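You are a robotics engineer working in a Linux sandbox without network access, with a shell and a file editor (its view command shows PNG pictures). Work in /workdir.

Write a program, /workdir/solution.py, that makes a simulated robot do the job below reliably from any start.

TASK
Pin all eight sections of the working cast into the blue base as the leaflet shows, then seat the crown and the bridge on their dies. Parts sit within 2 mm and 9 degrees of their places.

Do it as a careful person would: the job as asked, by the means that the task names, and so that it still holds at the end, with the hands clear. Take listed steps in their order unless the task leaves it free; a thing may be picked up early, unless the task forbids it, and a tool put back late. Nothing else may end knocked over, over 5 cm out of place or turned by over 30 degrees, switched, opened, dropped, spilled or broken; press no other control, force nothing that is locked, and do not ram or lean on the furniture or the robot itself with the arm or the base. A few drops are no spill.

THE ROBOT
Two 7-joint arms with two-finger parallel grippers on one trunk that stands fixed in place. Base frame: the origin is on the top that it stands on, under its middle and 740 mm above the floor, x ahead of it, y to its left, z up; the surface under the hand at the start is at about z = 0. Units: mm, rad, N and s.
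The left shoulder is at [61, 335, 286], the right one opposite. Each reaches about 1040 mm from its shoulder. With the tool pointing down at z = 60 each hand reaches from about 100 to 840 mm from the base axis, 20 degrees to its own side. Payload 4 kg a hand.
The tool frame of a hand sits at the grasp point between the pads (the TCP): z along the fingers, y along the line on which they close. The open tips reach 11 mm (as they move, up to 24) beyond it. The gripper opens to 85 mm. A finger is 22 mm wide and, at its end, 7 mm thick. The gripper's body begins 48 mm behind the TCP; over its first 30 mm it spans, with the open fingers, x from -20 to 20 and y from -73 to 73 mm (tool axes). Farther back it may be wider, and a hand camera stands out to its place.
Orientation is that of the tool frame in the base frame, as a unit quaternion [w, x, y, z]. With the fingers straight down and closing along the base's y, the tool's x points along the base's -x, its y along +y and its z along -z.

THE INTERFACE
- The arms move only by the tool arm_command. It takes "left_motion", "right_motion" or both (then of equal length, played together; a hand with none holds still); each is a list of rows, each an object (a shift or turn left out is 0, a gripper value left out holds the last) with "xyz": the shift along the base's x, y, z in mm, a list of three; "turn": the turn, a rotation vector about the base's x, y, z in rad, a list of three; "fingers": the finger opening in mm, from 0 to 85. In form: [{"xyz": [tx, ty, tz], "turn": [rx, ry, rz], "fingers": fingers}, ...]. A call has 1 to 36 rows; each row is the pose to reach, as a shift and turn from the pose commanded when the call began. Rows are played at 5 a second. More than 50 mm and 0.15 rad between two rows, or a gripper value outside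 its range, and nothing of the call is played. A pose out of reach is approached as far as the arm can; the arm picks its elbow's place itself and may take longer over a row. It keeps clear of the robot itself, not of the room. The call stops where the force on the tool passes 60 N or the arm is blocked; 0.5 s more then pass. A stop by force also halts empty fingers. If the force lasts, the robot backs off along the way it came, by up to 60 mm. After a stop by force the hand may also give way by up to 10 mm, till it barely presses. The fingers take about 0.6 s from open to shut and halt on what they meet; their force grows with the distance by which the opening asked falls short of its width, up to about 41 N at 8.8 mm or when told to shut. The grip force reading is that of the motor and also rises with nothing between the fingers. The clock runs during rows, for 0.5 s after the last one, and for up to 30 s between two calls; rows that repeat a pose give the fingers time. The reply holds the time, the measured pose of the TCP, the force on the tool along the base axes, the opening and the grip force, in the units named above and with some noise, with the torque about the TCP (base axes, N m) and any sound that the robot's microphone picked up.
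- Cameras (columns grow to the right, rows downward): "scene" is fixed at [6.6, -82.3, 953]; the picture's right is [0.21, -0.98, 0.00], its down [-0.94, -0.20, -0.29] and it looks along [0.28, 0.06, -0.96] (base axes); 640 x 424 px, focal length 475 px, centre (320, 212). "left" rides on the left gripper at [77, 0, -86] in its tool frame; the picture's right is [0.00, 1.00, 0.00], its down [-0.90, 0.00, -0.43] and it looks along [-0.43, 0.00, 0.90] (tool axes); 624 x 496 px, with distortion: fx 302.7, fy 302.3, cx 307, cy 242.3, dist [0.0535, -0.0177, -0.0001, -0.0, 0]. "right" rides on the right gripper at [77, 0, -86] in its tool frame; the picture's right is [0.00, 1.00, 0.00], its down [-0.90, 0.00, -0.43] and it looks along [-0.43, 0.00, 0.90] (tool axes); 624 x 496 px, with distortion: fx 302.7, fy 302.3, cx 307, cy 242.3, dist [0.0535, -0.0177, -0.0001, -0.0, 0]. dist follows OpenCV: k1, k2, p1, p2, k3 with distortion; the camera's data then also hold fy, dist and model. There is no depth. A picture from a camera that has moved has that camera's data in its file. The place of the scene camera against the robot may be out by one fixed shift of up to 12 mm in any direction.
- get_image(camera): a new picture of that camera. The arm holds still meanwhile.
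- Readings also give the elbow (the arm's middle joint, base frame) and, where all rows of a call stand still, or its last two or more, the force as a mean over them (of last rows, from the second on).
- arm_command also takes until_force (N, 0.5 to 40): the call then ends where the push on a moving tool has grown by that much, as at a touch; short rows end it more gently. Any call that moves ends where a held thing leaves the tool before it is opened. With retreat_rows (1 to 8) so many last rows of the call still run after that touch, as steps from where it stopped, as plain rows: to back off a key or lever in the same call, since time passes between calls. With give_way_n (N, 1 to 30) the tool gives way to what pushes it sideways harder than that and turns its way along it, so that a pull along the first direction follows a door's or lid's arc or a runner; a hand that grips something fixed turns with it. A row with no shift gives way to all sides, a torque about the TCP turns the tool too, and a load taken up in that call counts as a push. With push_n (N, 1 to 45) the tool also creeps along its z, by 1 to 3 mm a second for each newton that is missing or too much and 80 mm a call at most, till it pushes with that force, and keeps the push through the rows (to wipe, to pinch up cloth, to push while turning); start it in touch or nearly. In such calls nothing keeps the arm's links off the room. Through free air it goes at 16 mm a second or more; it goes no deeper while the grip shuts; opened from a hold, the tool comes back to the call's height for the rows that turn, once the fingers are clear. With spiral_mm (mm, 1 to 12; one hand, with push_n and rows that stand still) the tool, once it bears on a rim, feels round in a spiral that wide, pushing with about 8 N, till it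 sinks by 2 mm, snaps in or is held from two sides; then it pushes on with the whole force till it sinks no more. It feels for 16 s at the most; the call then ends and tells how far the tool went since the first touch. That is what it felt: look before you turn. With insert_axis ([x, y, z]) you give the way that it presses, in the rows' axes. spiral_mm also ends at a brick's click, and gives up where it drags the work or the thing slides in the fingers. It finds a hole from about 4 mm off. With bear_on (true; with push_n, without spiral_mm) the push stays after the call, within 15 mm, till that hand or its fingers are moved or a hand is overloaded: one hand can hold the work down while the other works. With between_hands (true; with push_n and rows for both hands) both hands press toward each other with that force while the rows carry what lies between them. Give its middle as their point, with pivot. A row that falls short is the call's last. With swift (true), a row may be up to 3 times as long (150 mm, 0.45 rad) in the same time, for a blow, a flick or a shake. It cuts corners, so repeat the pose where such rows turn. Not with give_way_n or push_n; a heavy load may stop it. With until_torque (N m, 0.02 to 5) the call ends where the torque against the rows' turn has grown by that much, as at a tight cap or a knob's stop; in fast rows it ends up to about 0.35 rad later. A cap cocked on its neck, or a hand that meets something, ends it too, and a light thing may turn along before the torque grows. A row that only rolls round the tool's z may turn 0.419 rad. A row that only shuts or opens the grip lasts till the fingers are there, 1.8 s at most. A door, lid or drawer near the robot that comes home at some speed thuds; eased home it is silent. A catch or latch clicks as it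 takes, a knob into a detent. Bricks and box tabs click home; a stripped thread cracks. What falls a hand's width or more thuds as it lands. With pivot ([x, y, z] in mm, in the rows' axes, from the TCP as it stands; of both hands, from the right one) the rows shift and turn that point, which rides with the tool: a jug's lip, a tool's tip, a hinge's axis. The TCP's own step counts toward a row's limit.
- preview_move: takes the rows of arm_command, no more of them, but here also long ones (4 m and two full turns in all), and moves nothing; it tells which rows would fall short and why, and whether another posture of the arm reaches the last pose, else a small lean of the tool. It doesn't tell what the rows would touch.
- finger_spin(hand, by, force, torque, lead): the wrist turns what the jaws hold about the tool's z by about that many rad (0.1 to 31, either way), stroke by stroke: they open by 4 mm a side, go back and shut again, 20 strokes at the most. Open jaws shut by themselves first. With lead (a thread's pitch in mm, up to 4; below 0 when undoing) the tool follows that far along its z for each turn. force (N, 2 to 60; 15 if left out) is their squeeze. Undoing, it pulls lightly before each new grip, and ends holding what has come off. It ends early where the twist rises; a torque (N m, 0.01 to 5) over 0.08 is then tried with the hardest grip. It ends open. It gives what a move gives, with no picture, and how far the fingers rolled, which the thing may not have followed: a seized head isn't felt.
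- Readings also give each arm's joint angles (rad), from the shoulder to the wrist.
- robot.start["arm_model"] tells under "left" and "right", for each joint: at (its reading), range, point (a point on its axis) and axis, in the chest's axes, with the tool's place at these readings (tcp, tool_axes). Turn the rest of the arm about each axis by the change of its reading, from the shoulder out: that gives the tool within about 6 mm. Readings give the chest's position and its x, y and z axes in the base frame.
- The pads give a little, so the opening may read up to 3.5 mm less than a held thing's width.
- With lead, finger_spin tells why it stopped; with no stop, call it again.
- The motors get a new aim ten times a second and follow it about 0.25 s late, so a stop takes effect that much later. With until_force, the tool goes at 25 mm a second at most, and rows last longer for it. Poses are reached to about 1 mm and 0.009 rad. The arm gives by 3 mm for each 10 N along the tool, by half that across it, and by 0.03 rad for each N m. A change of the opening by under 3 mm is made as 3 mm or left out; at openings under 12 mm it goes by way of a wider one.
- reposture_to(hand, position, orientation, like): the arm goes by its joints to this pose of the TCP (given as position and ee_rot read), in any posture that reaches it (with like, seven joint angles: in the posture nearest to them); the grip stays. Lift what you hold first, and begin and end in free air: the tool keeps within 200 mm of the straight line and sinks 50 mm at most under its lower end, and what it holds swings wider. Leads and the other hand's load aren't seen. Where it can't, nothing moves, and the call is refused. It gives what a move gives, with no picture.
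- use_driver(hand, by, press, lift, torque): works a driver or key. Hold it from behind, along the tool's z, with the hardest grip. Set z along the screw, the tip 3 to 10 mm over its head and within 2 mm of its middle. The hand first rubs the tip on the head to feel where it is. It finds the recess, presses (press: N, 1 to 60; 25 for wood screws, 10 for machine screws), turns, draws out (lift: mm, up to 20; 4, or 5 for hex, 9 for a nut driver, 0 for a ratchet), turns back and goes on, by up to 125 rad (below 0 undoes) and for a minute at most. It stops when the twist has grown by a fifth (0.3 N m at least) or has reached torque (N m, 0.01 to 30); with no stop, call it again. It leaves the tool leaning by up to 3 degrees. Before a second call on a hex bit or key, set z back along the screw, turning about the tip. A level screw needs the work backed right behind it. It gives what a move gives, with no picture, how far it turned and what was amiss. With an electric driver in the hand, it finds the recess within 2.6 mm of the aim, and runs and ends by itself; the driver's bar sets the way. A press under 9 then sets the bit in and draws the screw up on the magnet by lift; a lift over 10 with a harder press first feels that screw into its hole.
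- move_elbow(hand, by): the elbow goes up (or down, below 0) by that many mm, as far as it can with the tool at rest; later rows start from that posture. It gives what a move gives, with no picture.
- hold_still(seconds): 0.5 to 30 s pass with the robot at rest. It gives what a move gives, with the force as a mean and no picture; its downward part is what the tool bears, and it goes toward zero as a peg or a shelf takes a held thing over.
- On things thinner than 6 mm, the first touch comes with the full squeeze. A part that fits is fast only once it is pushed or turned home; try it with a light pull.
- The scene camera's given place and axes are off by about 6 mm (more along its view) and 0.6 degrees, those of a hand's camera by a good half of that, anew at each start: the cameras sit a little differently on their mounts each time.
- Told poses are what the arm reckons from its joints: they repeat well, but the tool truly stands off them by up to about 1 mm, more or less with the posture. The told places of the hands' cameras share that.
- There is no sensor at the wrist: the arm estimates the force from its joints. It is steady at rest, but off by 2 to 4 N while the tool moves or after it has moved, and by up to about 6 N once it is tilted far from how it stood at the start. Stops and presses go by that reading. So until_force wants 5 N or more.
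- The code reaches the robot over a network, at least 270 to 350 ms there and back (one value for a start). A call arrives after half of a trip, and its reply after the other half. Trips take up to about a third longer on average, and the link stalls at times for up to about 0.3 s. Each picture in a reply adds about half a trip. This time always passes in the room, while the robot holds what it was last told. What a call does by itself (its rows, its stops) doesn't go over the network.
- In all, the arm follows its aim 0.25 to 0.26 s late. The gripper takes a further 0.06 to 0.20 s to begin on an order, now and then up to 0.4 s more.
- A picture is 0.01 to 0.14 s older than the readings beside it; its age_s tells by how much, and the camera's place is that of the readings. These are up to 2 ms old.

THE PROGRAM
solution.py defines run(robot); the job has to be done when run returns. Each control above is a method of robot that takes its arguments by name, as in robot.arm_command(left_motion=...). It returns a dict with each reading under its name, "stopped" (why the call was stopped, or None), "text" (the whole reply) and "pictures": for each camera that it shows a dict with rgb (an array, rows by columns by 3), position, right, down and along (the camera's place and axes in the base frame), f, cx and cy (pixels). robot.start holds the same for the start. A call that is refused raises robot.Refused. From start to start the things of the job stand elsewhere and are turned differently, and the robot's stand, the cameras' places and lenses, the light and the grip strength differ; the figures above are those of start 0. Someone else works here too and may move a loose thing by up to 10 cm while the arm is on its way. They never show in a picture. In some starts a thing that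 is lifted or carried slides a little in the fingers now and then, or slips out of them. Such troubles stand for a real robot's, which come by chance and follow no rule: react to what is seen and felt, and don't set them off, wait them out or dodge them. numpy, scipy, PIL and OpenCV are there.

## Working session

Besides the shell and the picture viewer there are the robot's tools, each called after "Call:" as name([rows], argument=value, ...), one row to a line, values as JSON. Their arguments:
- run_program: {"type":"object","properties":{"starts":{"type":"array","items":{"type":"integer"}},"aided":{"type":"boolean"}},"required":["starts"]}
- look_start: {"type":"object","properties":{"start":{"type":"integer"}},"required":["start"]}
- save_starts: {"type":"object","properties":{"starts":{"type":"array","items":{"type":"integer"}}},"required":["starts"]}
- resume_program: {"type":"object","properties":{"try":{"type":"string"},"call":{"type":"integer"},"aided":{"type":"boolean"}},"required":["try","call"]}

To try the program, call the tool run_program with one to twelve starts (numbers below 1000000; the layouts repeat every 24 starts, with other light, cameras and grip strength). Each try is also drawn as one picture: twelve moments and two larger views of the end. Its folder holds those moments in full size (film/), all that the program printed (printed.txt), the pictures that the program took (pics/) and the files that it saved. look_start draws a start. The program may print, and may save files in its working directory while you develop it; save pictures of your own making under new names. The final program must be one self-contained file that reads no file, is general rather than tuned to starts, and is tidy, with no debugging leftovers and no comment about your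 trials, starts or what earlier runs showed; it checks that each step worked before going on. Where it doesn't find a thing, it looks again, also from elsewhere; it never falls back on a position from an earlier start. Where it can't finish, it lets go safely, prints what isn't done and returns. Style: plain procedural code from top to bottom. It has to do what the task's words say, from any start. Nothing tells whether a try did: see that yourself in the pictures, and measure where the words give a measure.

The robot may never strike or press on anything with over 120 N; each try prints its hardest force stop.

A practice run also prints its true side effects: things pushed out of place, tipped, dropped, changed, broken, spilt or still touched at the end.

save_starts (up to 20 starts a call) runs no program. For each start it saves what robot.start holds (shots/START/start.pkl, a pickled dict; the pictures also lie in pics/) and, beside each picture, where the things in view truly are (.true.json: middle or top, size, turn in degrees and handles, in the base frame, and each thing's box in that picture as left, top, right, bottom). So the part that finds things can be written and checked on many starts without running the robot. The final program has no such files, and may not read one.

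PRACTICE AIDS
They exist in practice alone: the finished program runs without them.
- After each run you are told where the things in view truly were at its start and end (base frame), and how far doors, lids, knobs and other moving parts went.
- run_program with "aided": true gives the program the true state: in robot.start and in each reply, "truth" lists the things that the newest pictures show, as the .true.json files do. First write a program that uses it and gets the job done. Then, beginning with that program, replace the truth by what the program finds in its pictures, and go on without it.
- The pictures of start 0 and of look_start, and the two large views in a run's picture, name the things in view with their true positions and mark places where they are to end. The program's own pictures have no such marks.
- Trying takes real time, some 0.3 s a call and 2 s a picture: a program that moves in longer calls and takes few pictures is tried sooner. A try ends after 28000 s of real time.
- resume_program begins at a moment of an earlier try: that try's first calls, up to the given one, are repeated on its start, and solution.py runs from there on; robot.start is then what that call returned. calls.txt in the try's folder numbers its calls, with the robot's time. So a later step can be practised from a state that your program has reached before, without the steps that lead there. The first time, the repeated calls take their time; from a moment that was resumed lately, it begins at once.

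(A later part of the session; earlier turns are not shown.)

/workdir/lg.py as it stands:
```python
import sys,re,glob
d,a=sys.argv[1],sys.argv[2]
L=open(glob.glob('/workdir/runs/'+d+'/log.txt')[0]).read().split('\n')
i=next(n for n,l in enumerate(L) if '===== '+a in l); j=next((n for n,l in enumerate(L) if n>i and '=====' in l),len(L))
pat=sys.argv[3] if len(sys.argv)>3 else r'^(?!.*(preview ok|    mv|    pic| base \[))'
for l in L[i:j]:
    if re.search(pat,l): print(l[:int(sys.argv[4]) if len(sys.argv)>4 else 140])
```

```bash
cd /workdir && python lg.py 030_start60 single '^(?!.*(preview ok))' 170 | sed -n '45,85p'; python summ.py 030_start62 | fold -w 200
```

```text
 243.3     pic 19
 248.6     mv l [ 156.2 -194.8  135.8] [ 0.6  0.2 -0.2] F [-2.7, 1.6, -0.3] gap 84.8 0.0  
 249.8     mv l [ 155.3 -194.6  113.3] [-0.3  0.4 -0.7] F [-1.9, -0.1, -0.6] gap 84.8 0.0  
 249.8     pic 20
 255.7     mv l [ 157.8 -193.9  136.4] [ 0.4 -0.3  0.4] F [-2.0, -1.4, 1.0] gap 84.8 0.0  
 257.3     mv l [ 156.1 -195.2  136.4] [ 0.5 -0.2  0.4] F [-0.7, 0.2, 0.8] gap 84.8 0.0  
 258.5     mv l [ 154.9 -195.   113.7] [-0.7  0.  -0.3] F [-0.4, 0.0, -0.6] gap 84.8 0.0  
 258.5     pic 21
 258.5 base [ 0.65 -0.13] [-0.34  0.01] 0.0 12
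 258.5 base [ 0.31 -0.47] [-0.02  0.13] 0.08 11
 258.5 base [ 0.12 -0.41] [ 0.12 -0.41] -0.01 4
 258.5 LOOSE 0.56 (array([ 158.6, -194.8,    5.5]), 90, -94)
 258.5 RELAY 7.84 (array([287., 348.,   6.]), array([-1., -0.,  0.])) [ inf 5.29 5.27 5.96  inf]
 258.5 plan 2.17 left [ 0.99 -0.    0.1 ] [-21.24   0.01   2.47] 14.6 0.0
 258.5 preview left hand would fall short: row 16, 17, 18, 19, 20, 21, 22 (row 16: joint 6, 7 at its end (1 is at the shoulder); short by 11.0 mm and 1.571 rad; another p
 284.5     mv l [ 152.6 -181.8  379.9] [-0.4 -0.2 -0.1] F [-2.2, -0.3, 0.0] gap 84.8 0.1  
 289.0     mv l [ 146.8 -182.8  380.8] [0.6 0.  0.8] F [-3.2, -0.5, -1.4] gap 84.8 0.0  
 292.6     mv l [ 147.9 -190.4  126.5] [ 0.4 -0.2  0.1] F [-1.9, 0.0, -0.5] gap 84.8 0.1  
 292.6 preview left hand would fall short: row 13, 14, 15, 16, 17 (row 13: the arm would meet the robot's body; short by 8.0 mm and 1.1 rad; another posture of the arm re
 292.6 plan 2.49 left [ 0.99 -0.    0.1 ] [-21.24   0.01   2.47] 14.6 0.0
 298.8     mv l [ 147.8 -188.1  135.6] [-0.4  0.2 -0.4] F [-1.2, -0.3, -1.2] gap 84.8 0.0  
 300.4     mv l [ 146.8 -189.9  126.2] [-0.7  0.3 -0.2] F [-0.4, 0.8, 0.6] gap 84.8 0.1  
 301.8     mv l [ 146.9 -189.9  126.3] [-0.4  0.2 -0.1] F [-0.4, 0.8, 0.5] gap 70.0 0.1  
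 301.8     pic 22
 301.8 refit [ 0.1  -0.29  0.01] 0.61
 304.0     mv l [ 146.9 -189.9  126.3] [-0.4  0.2 -0.1] F [-0.6, 0.7, 0.5] gap 22.8 0.0  
 305.4     mv l [ 148.1 -190.4  121.7] [0.5 0.2 0.3] F [-2.5, 0.0, 1.8] gap 22.8 0.0  
 308.6     mv l [ 148.1 -190.4   61.8] [ 0.5  0.2 -0.6] F [-2.8, -0.5, 1.3] gap 22.8 0.0  
 308.6     pic 23
 308.6 refit [0.42 0.42 0.08] 0.66
 310.4     mv l [ 148.5 -190.4   57.4] [ 0.  -0.  -0.1] F [-0.8, -0.4, -0.3] gap 22.8 0.0  
 312.6     mv l [ 151.4 -191.6   26.5] [-0.1  0.3 -0.2] F [-2.5, 0.1, 1.6] gap 22.8 0.0  
 313.9     mv l [ 151.8 -191.5   26.6] [ 0.3  0.4 -0.1] F [-2.4, -0.1, 0.7] gap 16.8 0.1  
 315.5     mv l [ 151.8 -191.6   26.7] [ 0.3  0.3 -0. ] F [-2.4, -0.1, 0.8] gap 14.9 20.6  
 317.6     mv l [ 148.8 -190.7   55.4] [-0.3 -0.  -0.2] F [-2.1, 0.1, -2.0] gap 14.9 21.0  
 322.9     mv l [251.5 211.7 259.6] [-0.1  0.4 -0.4] F [-1.8, -2.2, 0.6] gap 14.9 21.3  
 326.1     mv l [286.9 346.   56. ] [ 1.1  0.6 -0.7] F [1.9, 0.8, -0.2] gap 14.5 20.8  
 330.8     mv l [286.8 346.1  30.1] [1.  0.7 7.4] F [0.0, 2.5, -0.2] gap 14.5 20.7 TOUCH 
 332.8     mv l [285.4 345.1  30.6] [-0.5 -0.3  0.5] F [-2.7, -0.1, -0.2] gap 15.5 0.1  ['heard: thud, thud, thud, thud']
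 334.0     mv l [285.4 345.1  30.6] [-0.5 -0.3  0.5] F [-2.6, -0.1, -0.1] gap 20.8 0.1  
 335.7     mv l [288.6 347.3  70.7] [-0.9 -0.4  0.8] F [-2.2, -0.3, -0.6] gap 20.8 0.0  
62  <HAUL right holder [43. 0.] -0.0 two-molar section>l |two:ll <HOOK [ 226. -228. 136.]> <LOST [ 226.7 -228.2 0. ]> <LOOSE 0.64 ( ([ -29.8, -187.3, 7. ]), 98, 103)>l 6.2 <refused left [ 214.56 -166.
5 380. ] it found no way there; n> <refused left [ 214.56 -166.5 380. ] it found no way there; n> S(0.19,0.67) <NOT SEATED> <LOOSE 0.6 ( ([ 218.9, -181.3, 79.5]), 1, 176)> S(0.17,0.72)l 4.0 S(0.74,0.4
4) |sin:l <HOOK [202. -3. 136.]> <LOST [202.5 -2.5 0. ]> <LOOSE 0.63 ( ([202.2, 6.4, 28.7]), 1, -85)>l 0.3 |thr:l <HOOK [ 184. -126. 132.]> <LOST [ 184. -126.2 0. ]> <LOOSE 0.77 ( ([ 122.8, -296.3, 12
.2]), 90, -134)> <RELAY 21.27 ( ([431., 234., 12.]),  ([ 1. , -0.3, -0. ])) [4>l <LOOSE 0.6 ( ([436.8, 246.2, 12.2]), 90, -11)>l <LOOSE 0.68 ( ([406.7, 207.6, 7.6]), 105, -19)> <RELAY 9.81 ( ([348., 1
67., 10.]),  ([-0. , -1. , -0.2])) [4.>l <LOOSE 0.64 ( ([339.6, 159.5, 7.4]), 105, 134)>r 4.3 |inc:l -0.2 |blu:l <HOOK [ 190. -179. 131.]> <LOST [ 190.2 -178.7 0. ]> <LOOSE 0.58 ( ([ 334.2, -188.3, 3.
7]), 90, -171)> <RELAY 12.15 ( ([434., 246., 4.]),  ([-1. , -0.1, -0. ])) [5.>l <LOOSE 0.66 ( ([440.4, 240.5, 3.8]), 90, -132)>rr <RELAY 7.89 ( ([346., 166., 4.]),  ([-1. , -0.1, -0. ])) [5.8>l <LOOSE
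 0.64 ( ([339.8, 159.7, 3.8]), 90, 139)>r 7.8l -0.0 |too:l <HOOK [ 220. -280. 136.]> <LOST [ 219.6 -279.5 0. ]> <LOOSE 0.76 ( ([ 170.8, -268.6, 3.6]), 90, -160)> <RELAY 20.28 ( ([345., 165., 4.]),  ([
 1. , -0.1, 0. ])) [ in>llllll <RELAY 20.28 ( ([340., 167., 4.]),  ([ 1. , -0.1, 0. ])) [ in>l <LOOSE 0.71 ( ([340. , 159.9, 3.8]), 90, 176)>l 6.9 S(0.09,0.19) <NOT SEATED> <LOOSE 0.52 ( ([ 223.5, -29
7.7, 27.3]), 4, 78)> S(0.02,0.17)l 3.0 |gre:l <HOOK [196. -60. 136.]> <LOST [195.9 -59.7 0. ]> <LOOSE 0.68 ( ([213.9, -40.7, 5.5]), 90, -128)> <RELAY 7.62 ( ([446., 246., 6.]),  ([-1. , -0.1, 0. ])) [
4.99>l <LOOSE 0.64 ( ([440.3, 239.8, 5.7]), 90, 137)>rr <RELAY 10.3 ( ([440., 238., 11.]),  ([ 0.3, -0. , 1. ])) [4.9>l <LOOSE 0.7 ( ([439.6, 262.8, 5.8]), 91, 13)>l 8.2l 3.9 |red:l LOC(28,-5;0.27) LO
C(28,-5;0.37)l LOC(31,-4;0.24) LOC(27,-5;0.36)l LOC(-1,-1;0.1) LOC(30,-4;0.28)l LOC(-1,-1;0.1) LOC(30,-5;0.32)l LOC(33,-4;0.26)l LOC(33,-4;0.27)l LOC(31,-5;0.38)l LOC(31,-5;0.37)l LOC(28,-5;0.32) LOC(
29,-5;0.38)l LOC(32,-4;0.33) LOC(27,-5;0.36)l LOC(-1,-1;0.09) LOC(30,-5;0.37)l LOC(-1,-1;0.09) LOC(30,-5;0.37) < if not _fit_in(part): raise RuntimeError('gave up')> <RuntimeError: gave up> 3091.8 335
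```

```bash
cd /workdir && ls && wc -l src/*.py && cat src/a_geometry.py src/b_things.py
```

```text
ba0.py
ba1.py
ba2.py
ba3.py
ba4.pkl
ba4.py
ba5.py
base_fit.pkl
base_rect.pkl
build.py
cases.pkl
cs.py
dev.py
dots0.pkl
e1.py
e2.py
e3.py
e4.py
e5.py
e6.py
e7.py
ed.py
edge0.py
err.py
exp
fake.py
falls.pkl
falls.py
falls_fit.pkl
gaps.py
h0.py
h1.py
hviews.pkl
layouts.pkl
lg.py
lib0.py
lib1.py
lib2.py
mkcases.py
mkresume.py
mksurvey.py
model0.py
mont.py
off.py
old
pics
rec.py
runs
sheet.py
shots
slots.py
solution.py
src
start0
summ.py
survey.pkl
t1.py
t10.py
t11.py
t12.py
t13.py
t14.py
t15.py
t16.py
t17.py
t18.py
t19.py
t2.py
t20.py
t21.py
t22.py
t23.py
t24.py
t25.py
t26.py
t27.py
t28.py
t29.py
t3.py
t30.py
t31.py
t32.py
t33.py
t4.py
t40.py
t41.py
t42.py
t43.py
t44.py
t5.py
t6.py
t7.py
t8.py
t9.py
v
vh.py
vh2.py
vis0.py
  110 src/a_geometry.py
  191 src/b_things.py
  383 src/c_vision.py
  137 src/c_z_loose.py
  251 src/d_motion.py
  180 src/e_job.py
  466 src/f_job.py
   31 src/z_dev.py
 1749 total
"""Pins the eight sections of a working cast into its base, then seats bridge and crown.

Lengths are in mm and angles in rad. A pose is a 4 x 4 matrix; without a word
on its frame it is given in the robot's base frame.
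"""
import re
from types import SimpleNamespace

import cv2
import numpy as np
from scipy.interpolate import CubicSpline
from scipy.optimize import least_squares
from scipy.spatial import ConvexHull, KDTree
from scipy.spatial.transform import Rotation

state = SimpleNamespace()


# ---------------------------------------------------------------- poses

def shift(x=0.0, y=0.0, z=0.0):
    pose = np.eye(4)
    pose[:3, 3] = x, y, z
    return pose


def turn(x=0.0, y=0.0, z=0.0):
    """The pose that turns by the rotation vector (x, y, z)."""
    pose = np.eye(4)
    pose[:3, :3] = cv2.Rodrigues(np.array([x, y, z], float))[0]
    return pose


def nudge(six):
    return shift(*six[:3]) @ turn(*six[3:])


def level(x, y, z, yaw):
    return shift(x, y, z) @ turn(z=yaw)


def inverse(pose):
    return np.linalg.inv(pose)


def moved(pose, points):
    return np.asarray(points, float) @ pose[:3, :3].T + pose[:3, 3]


def rotation_vector(pose):
    return Rotation.from_matrix(pose[:3, :3]).as_rotvec()


def yaw_of(pose):
    return np.arctan2(pose[1, 0], pose[0, 0])


def wrapped(angle):
    return (angle + np.pi) % (2 * np.pi) - np.pi


def distance(one, other):
    return np.linalg.norm(one[:3, 3] - other[:3, 3])


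def angle(one, other):
    return 2 * np.arcsin(min(np.linalg.norm((one - other)[:3, :3]) / np.sqrt(8), 1))


def at_height(pose, z):
    return shift(z=z - pose[2, 3]) @ pose


def between(start, goal, share):
    pose = turn(*share * rotation_vector(goal @ inverse(start))) @ start
    pose[:3, 3] = start[:3, 3] + share * (goal - start)[:3, 3]
    return pose


# ---------------------------------------------------------------- shapes
# A body is a convex solid, given by its corners.

def lattice(half_x, half_y, step=2.0):
    return np.mgrid[-half_x:half_x + 0.1:step, -half_y:half_y + 0.1:step].reshape(2, -1).T


def box(middle, size):
    corners = np.array([(x, y, z) for x in (-1, 1) for y in (-1, 1) for z in (-1, 1)])
    return middle + corners * np.array(size) / 2


def loft(*rings, power=2.0, count=16):
    """The body through level rings (half x, half y, z, y of the middle); a power over 2 squares them."""
    around = np.arange(count) * 2 * np.pi / count
    unit = np.c_[np.cos(around), np.sin(around)]
    unit /= np.linalg.norm(unit, power, axis=1, keepdims=True)
    return np.vstack([np.c_[unit * (a, b) + (0, y), np.full(count, z)] for a, b, z, y in rings])


def skin(bodies, step):
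    """Points all over the faces of bodies, about a step apart."""
    points = []
    for body in bodies:
        for corners in body[ConvexHull(body).simplices]:
            count = 1 + int(np.linalg.norm(corners - np.roll(corners, 1, 0), axis=1).max() / step)
            near, far = np.triu_indices(count + 1)
            points.append(np.c_[near, far - near, count - far] @ corners / count)
    points = np.vstack(points)
    return points[np.unique(np.round(points / step), axis=0, return_index=True)[1]]


# ---------------------------------------------------------------- the things
# The base's frame lies on its top, midway between the red and the green dot, with the
# front teeth toward -y. A holder's frame lies on the table under its middle. A part's
# frame lies level with the underside of the blocks, midway between its pins, with x along
# the arch and the cheek side toward -y. Teeth count from the front, those at -x below zero.

BASE_TOP = 62.0
HOLDER_TOP = 18.0
HOLDERS = 'left holder', 'right holder'
LEAFLET_LEAN = 0.49
BASE_RIM = np.array([(39.85, 37.65), (45.95, 9.05), (31.1, -31.65), (10.15, -46.55),
                     (-10.15, -46.55), (-31.1, -31.65), (-45.95, 9.05), (-39.85, 37.65)], np.float32)
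DOTS = np.array([(-19.08, 0, 0), (18.98, 0, 0), (14.32, -13.84, 0)])

# For each tooth: x and y of its middle, the length of arch that it takes up, half its length
# and thickness, its height, the shares of length and thickness left at its top, and its lean.
TEETH = np.array([(5.05, -35.71, 9.52, 4.59, 2.00, 25.9, 0.96, 0.43, -1.2),
                  (13.00, -32.07, 8.32, 3.61, 2.44, 24.2, 0.96, 0.36, -1.1),
                  (19.27, -26.42, 8.99, 4.15, 3.69, 25.2, 0.34, 0.10, -1.1),
                  (24.14, -19.33, 8.23, 3.73, 4.78, 22.8, 0.61, 0.77, 0.2),
                  (27.47, -11.73, 8.26, 3.68, 4.73, 22.7, 0.74, 0.77, 0.2),
                  (29.95, -2.01, 11.73, 5.48, 5.85, 22.0, 0.84, 0.80, 0.1),
                  (31.04, 9.69, 11.76, 5.50, 5.95, 22.0, 0.81, 0.75, 0.3),
                  (31.68, 21.43, 11.74, 5.41, 6.04, 22.0, 0.83, 0.71, 0.3)])
# Half widths and heights of a block's cross-section, and half the width of a saw cut.
BLOCKS = {'teeth': ((7.3, 0), (7.3, 9.35), (6.13, 14.1), (4.1, 16.4)),
          'bare': ((7.3, 0), (7.3, 9.35), (6.13, 13.0), (4.1, 14.9)),
          'die': ((7.3, 0), (7.3, 9.1), (5.8, 10.3), (4.35, 12.0))}
SAW_CUT = 0.37
CAP_RIM = 15.15
SWIVELS = np.radians(sorted(range(-10, 11), key=abs))
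PIN = np.array([(side * x, y, z) for side in (1, -1) for x, y, z in (
    (1.5, -2.2, 0), (1.0, 2.2, 0), (1.0, -1.4, -9.5), (0.65, 1.4, -9.5), (0.5, -0.8, -11), (0.35, 0.8, -11))])


def arch_curve():
    """The line through the teeth's middles, and how far along it each tooth of one half stands."""
    middles = np.vstack([TEETH[::-1, :2] * (-1, 1), TEETH[:, :2]])
    run = np.r_[0, np.cumsum(np.linalg.norm(np.diff(middles, axis=0), axis=1))]
    run -= run[-1] / 2
    return CubicSpline(run, middles, bc_type='natural'), run[len(TEETH):]


ARCH, TOOTH_RUN = arch_curve()


def on_arch(run):
    return level(*ARCH(run), 0, np.arctan2(*ARCH(run, 1)[::-1]))


def at_tooth(tooth):
    return on_arch(np.sign(tooth) * TOOTH_RUN[abs(tooth) - 1])


def tooth_bodies(tooth, ground_down):
    """A whole tooth, or the stump of a die, in the base's frame."""
    a, b, top, top_a, top_b, lean = TEETH[abs(tooth) - 1, 3:]
    if ground_down:
        rings = [[(0.63 * a, 0.68 * b, 12.0, 0), (0.82 * a, 0.84 * b, 15.85, 0)],
                 [(0.82 * a - 0.8, 0.84 * b - 0.9, 15.85, 0), (0.53 * a, 0.56 * b, 20.3, 0),
                  (0.44 * a, 0.49 * b, 20.8, 0)]]
    else:
        rings = [[(0.81 * a, 0.88 * b, CAP_RIM, 0), (a, b, 7.65 + 0.49 * top, 0),
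                  (a * (0.72 + 0.28 * top_a), b * (0.72 + 0.28 * top_b), 2.85 + 0.81 * top, 0.6 * lean),
                  (a * top_a, b * top_b, top, lean)]]
    return [moved(at_tooth(tooth), loft(*stack, power=3.7)) for stack in rings]


def pinch(points, aside=0.0, depth=np.inf, half=11.0):
    """Where pads that close along y meet a part's skin: the middle, the width, and the lesser area of contact."""
    across = points[(np.abs(points[:, 0] - aside) < half) & (points[:, 2] < depth), 1]
    if len(across) < 20:
        return 0, 0, 0
    low, high = across.min(), across.max()
    return (low + high) / 2, high - low, 0.64 * min((across < low + 0.6).sum(), (across > high - 0.6).sum())


def make_part(name, kind, teeth, pins, holder, slot):
    """One part: its shape, its slot in a holder and its seat in the base.

    pins names the teeth that have a pin under them or, for a cap, a die. reach tells how far
    above its seat a part first meets the base or its dies; middle is the frame in which pads lie flat on it.
    """
    ends = np.r_[0, np.cumsum(TEETH[:, 2])]
    cuts = [np.sign(tooth) * ends[abs(tooth) - back] for tooth in teeth for back in (0, 1)]
    runs = np.linspace(min(cuts) + SAW_CUT, max(cuts) - SAW_CUT, 2 * (1 + int(np.ptp(cuts) / 9)) + 1)
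    bodies = []
    if kind != 'cap':
        profile = [(0, side * y, z) for side in (1, -1) for y, z in BLOCKS[kind]]
        bodies += [np.vstack([moved(on_arch(run), profile) for run in runs[n:n + 3]])
                   for n in range(0, len(runs) - 1, 2)]
    if kind != 'bare':
        bodies += [body for tooth in teeth for body in tooth_bodies(tooth, kind == 'die')]
    seat = between(at_tooth(pins[0]), at_tooth(pins[-1]), 0.5)
    bodies = [moved(inverse(seat), body) for body in bodies]
    points = skin(bodies, 0.8)
    waist = inverse(seat) @ on_arch(runs.mean()) @ shift(z=18.4 if kind == 'cap' else 4.7)
    frames = [waist @ turn(z=yaw) for yaw in SWIVELS]
    rods = [] if kind == 'cap' else [moved(inverse(seat) @ at_tooth(pin), PIN) for pin in pins]
    return SimpleNamespace(
        name=name, kind=kind, teeth=teeth, holder=holder, seat=shift(z=1.0 * (kind == 'cap')) @ seat,
        reach=4.6 if kind == 'cap' else 11.0,
        slot=shift(slot[0], slot[1] - 0.15, HOLDER_TOP - 5 * (kind == 'cap')),
        middle=min(frames, key=lambda frame: round(pinch(moved(inverse(frame), points))[1], 1)),
        bodies=bodies, pins=rods, skin=points, whole=skin(bodies + rods, 0.8), centre=shift(*points.mean(0)), on_teeth=pins)


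# In the order of the leaflet's steps: large sections, small sections, restorations.
PARTS = [
    make_part('two-molar section', 'teeth', (7, 8), (7, 8), 'right holder', (30, 24)),
    make_part('single molar section', 'teeth', (-7,), (-7,), 'left holder', (52, -24)),
    make_part('three-tooth section', 'teeth', (-5, -4, -3), (-5, -3), 'right holder', (52, -24)),
    make_part('incisor section', 'teeth', (-2, -1, 1, 2, 3), (-2, 3), 'left holder', (0, -24)),
    make_part('blue die', 'die', (4,), (4,), 'left holder', (-30, 24)),
    make_part('toothless section', 'bare', (5,), (5,), 'right holder', (0, -24)),
    make_part('green die', 'die', (6,), (6,), 'left holder', (-52, -24)),
    make_part('red die', 'die', (-6,), (-6,), 'right holder', (-30, 24)),
    make_part('bridge', 'cap', (4, 5, 6), (4, 6), 'right holder', (-52, -24)),
    make_part('crown', 'cap', (-6,), (-6,), 'left holder', (30, 24)),
]
# The darkest points of the pin holes, as they show from above.
HOLES = {tooth: moved(at_tooth(tooth), (0, -0.15, -0.66)) for part in PARTS for tooth in part.on_teeth}


def holder_body():
    arc = np.radians(np.arange(0, 91, 22.5))
    rings = []
    for inset, z in (2.6, 0), (0, 2.6), (0, HOLDER_TOP - 0.65), (0.65, HOLDER_TOP - 0.02):
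        corner = (64.85, 35.9) + (6 - inset) * np.c_[np.cos(arc), np.sin(arc)]
        for signs in (1, 1), (-1, 1), (1, -1), (-1, -1):
            rings.append(np.c_[corner * signs, np.full(len(arc), z)])
    return np.vstack(rings)


HOLDER = holder_body()
SLAB = np.vstack([np.c_[BASE_RIM * size, np.full(8, z)] for size, z in ((0.985, -0.02), (1, -0.7), (1, -16.2))])
STAND = [loft((radius, radius, top, -3.4), (radius, radius, bottom, -3.4), count=32)
         for radius, top, bottom in ((56.3, -16.2, -22), (28, -22, -50), (56, -50, -BASE_TOP))]
PEG = loft((3, 3, 5, 0), (1.8, 1.8, 19, 0))
SKIN = {cap.holder: skin([HOLDER] + [moved(cap.slot @ shift(z=1) @ inverse(cap.seat) @ at_tooth(tooth), PEG) for tooth in cap.on_teeth], 1.8)
        for cap in PARTS[-2:]}
SKIN['base'] = skin([SLAB] + STAND, 1.8)
LEAFLET_FOOT = (lattice(210, 30) + (0, 30)) @ [(1, 0, 0), (0, np.sin(LEAFLET_LEAN), np.cos(LEAFLET_LEAN))]


# state.place holds the poses of the base, the holders and the leaflet. state.where tells for each
# part whether it is on the base or on its holder; it is None for a part that is held or lies loose.

def parts_on(name):
    return [part for part in PARTS if state.where[part.name] == name]


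def fitting(part, name):
    return part.seat if name == 'base' else part.slot


def home(part, name):
    """The pose of a part that sits in the base or in its holder."""
    return state.place[name] @ fitting(part, name)


def centre_of(part, pose):
    return (pose @ part.centre)[:3, 3]


def bodies_of(name):
    """The base or a holder with the parts on it, in its own frame."""
    parts = [moved(fitting(part, name), body) for part in parts_on(name) for body in part.bodies]
    return [SLAB if name == 'base' else HOLDER] + parts


def all_bodies(but=None):
    """All that stands on the work place, but for the base or one holder."""
    bodies = [moved(state.place[name], body) for name in SKIN if name != but for body in bodies_of(name)]
    return bodies + [moved(state.place['base'], body) for body in STAND]


def supports():
    """The bodies on which a loose part can lie, lowest first."""
    return ([moved(state.place[name], HOLDER) for name in HOLDERS]
            + [moved(state.place['base'], body) for body in (STAND[0], SLAB)])


def ground(points):
    """The height of the table, or of what stands on it, under each point."""
    heights = np.zeros(len(points))
    for body in supports():
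        sides = ConvexHull(body[:, :2]).equations
        heights[(points[:, :2] @ sides[:, :2].T + sides[:, 2]).max(1) < 0] = body[:, 2].max()
    return heights
```

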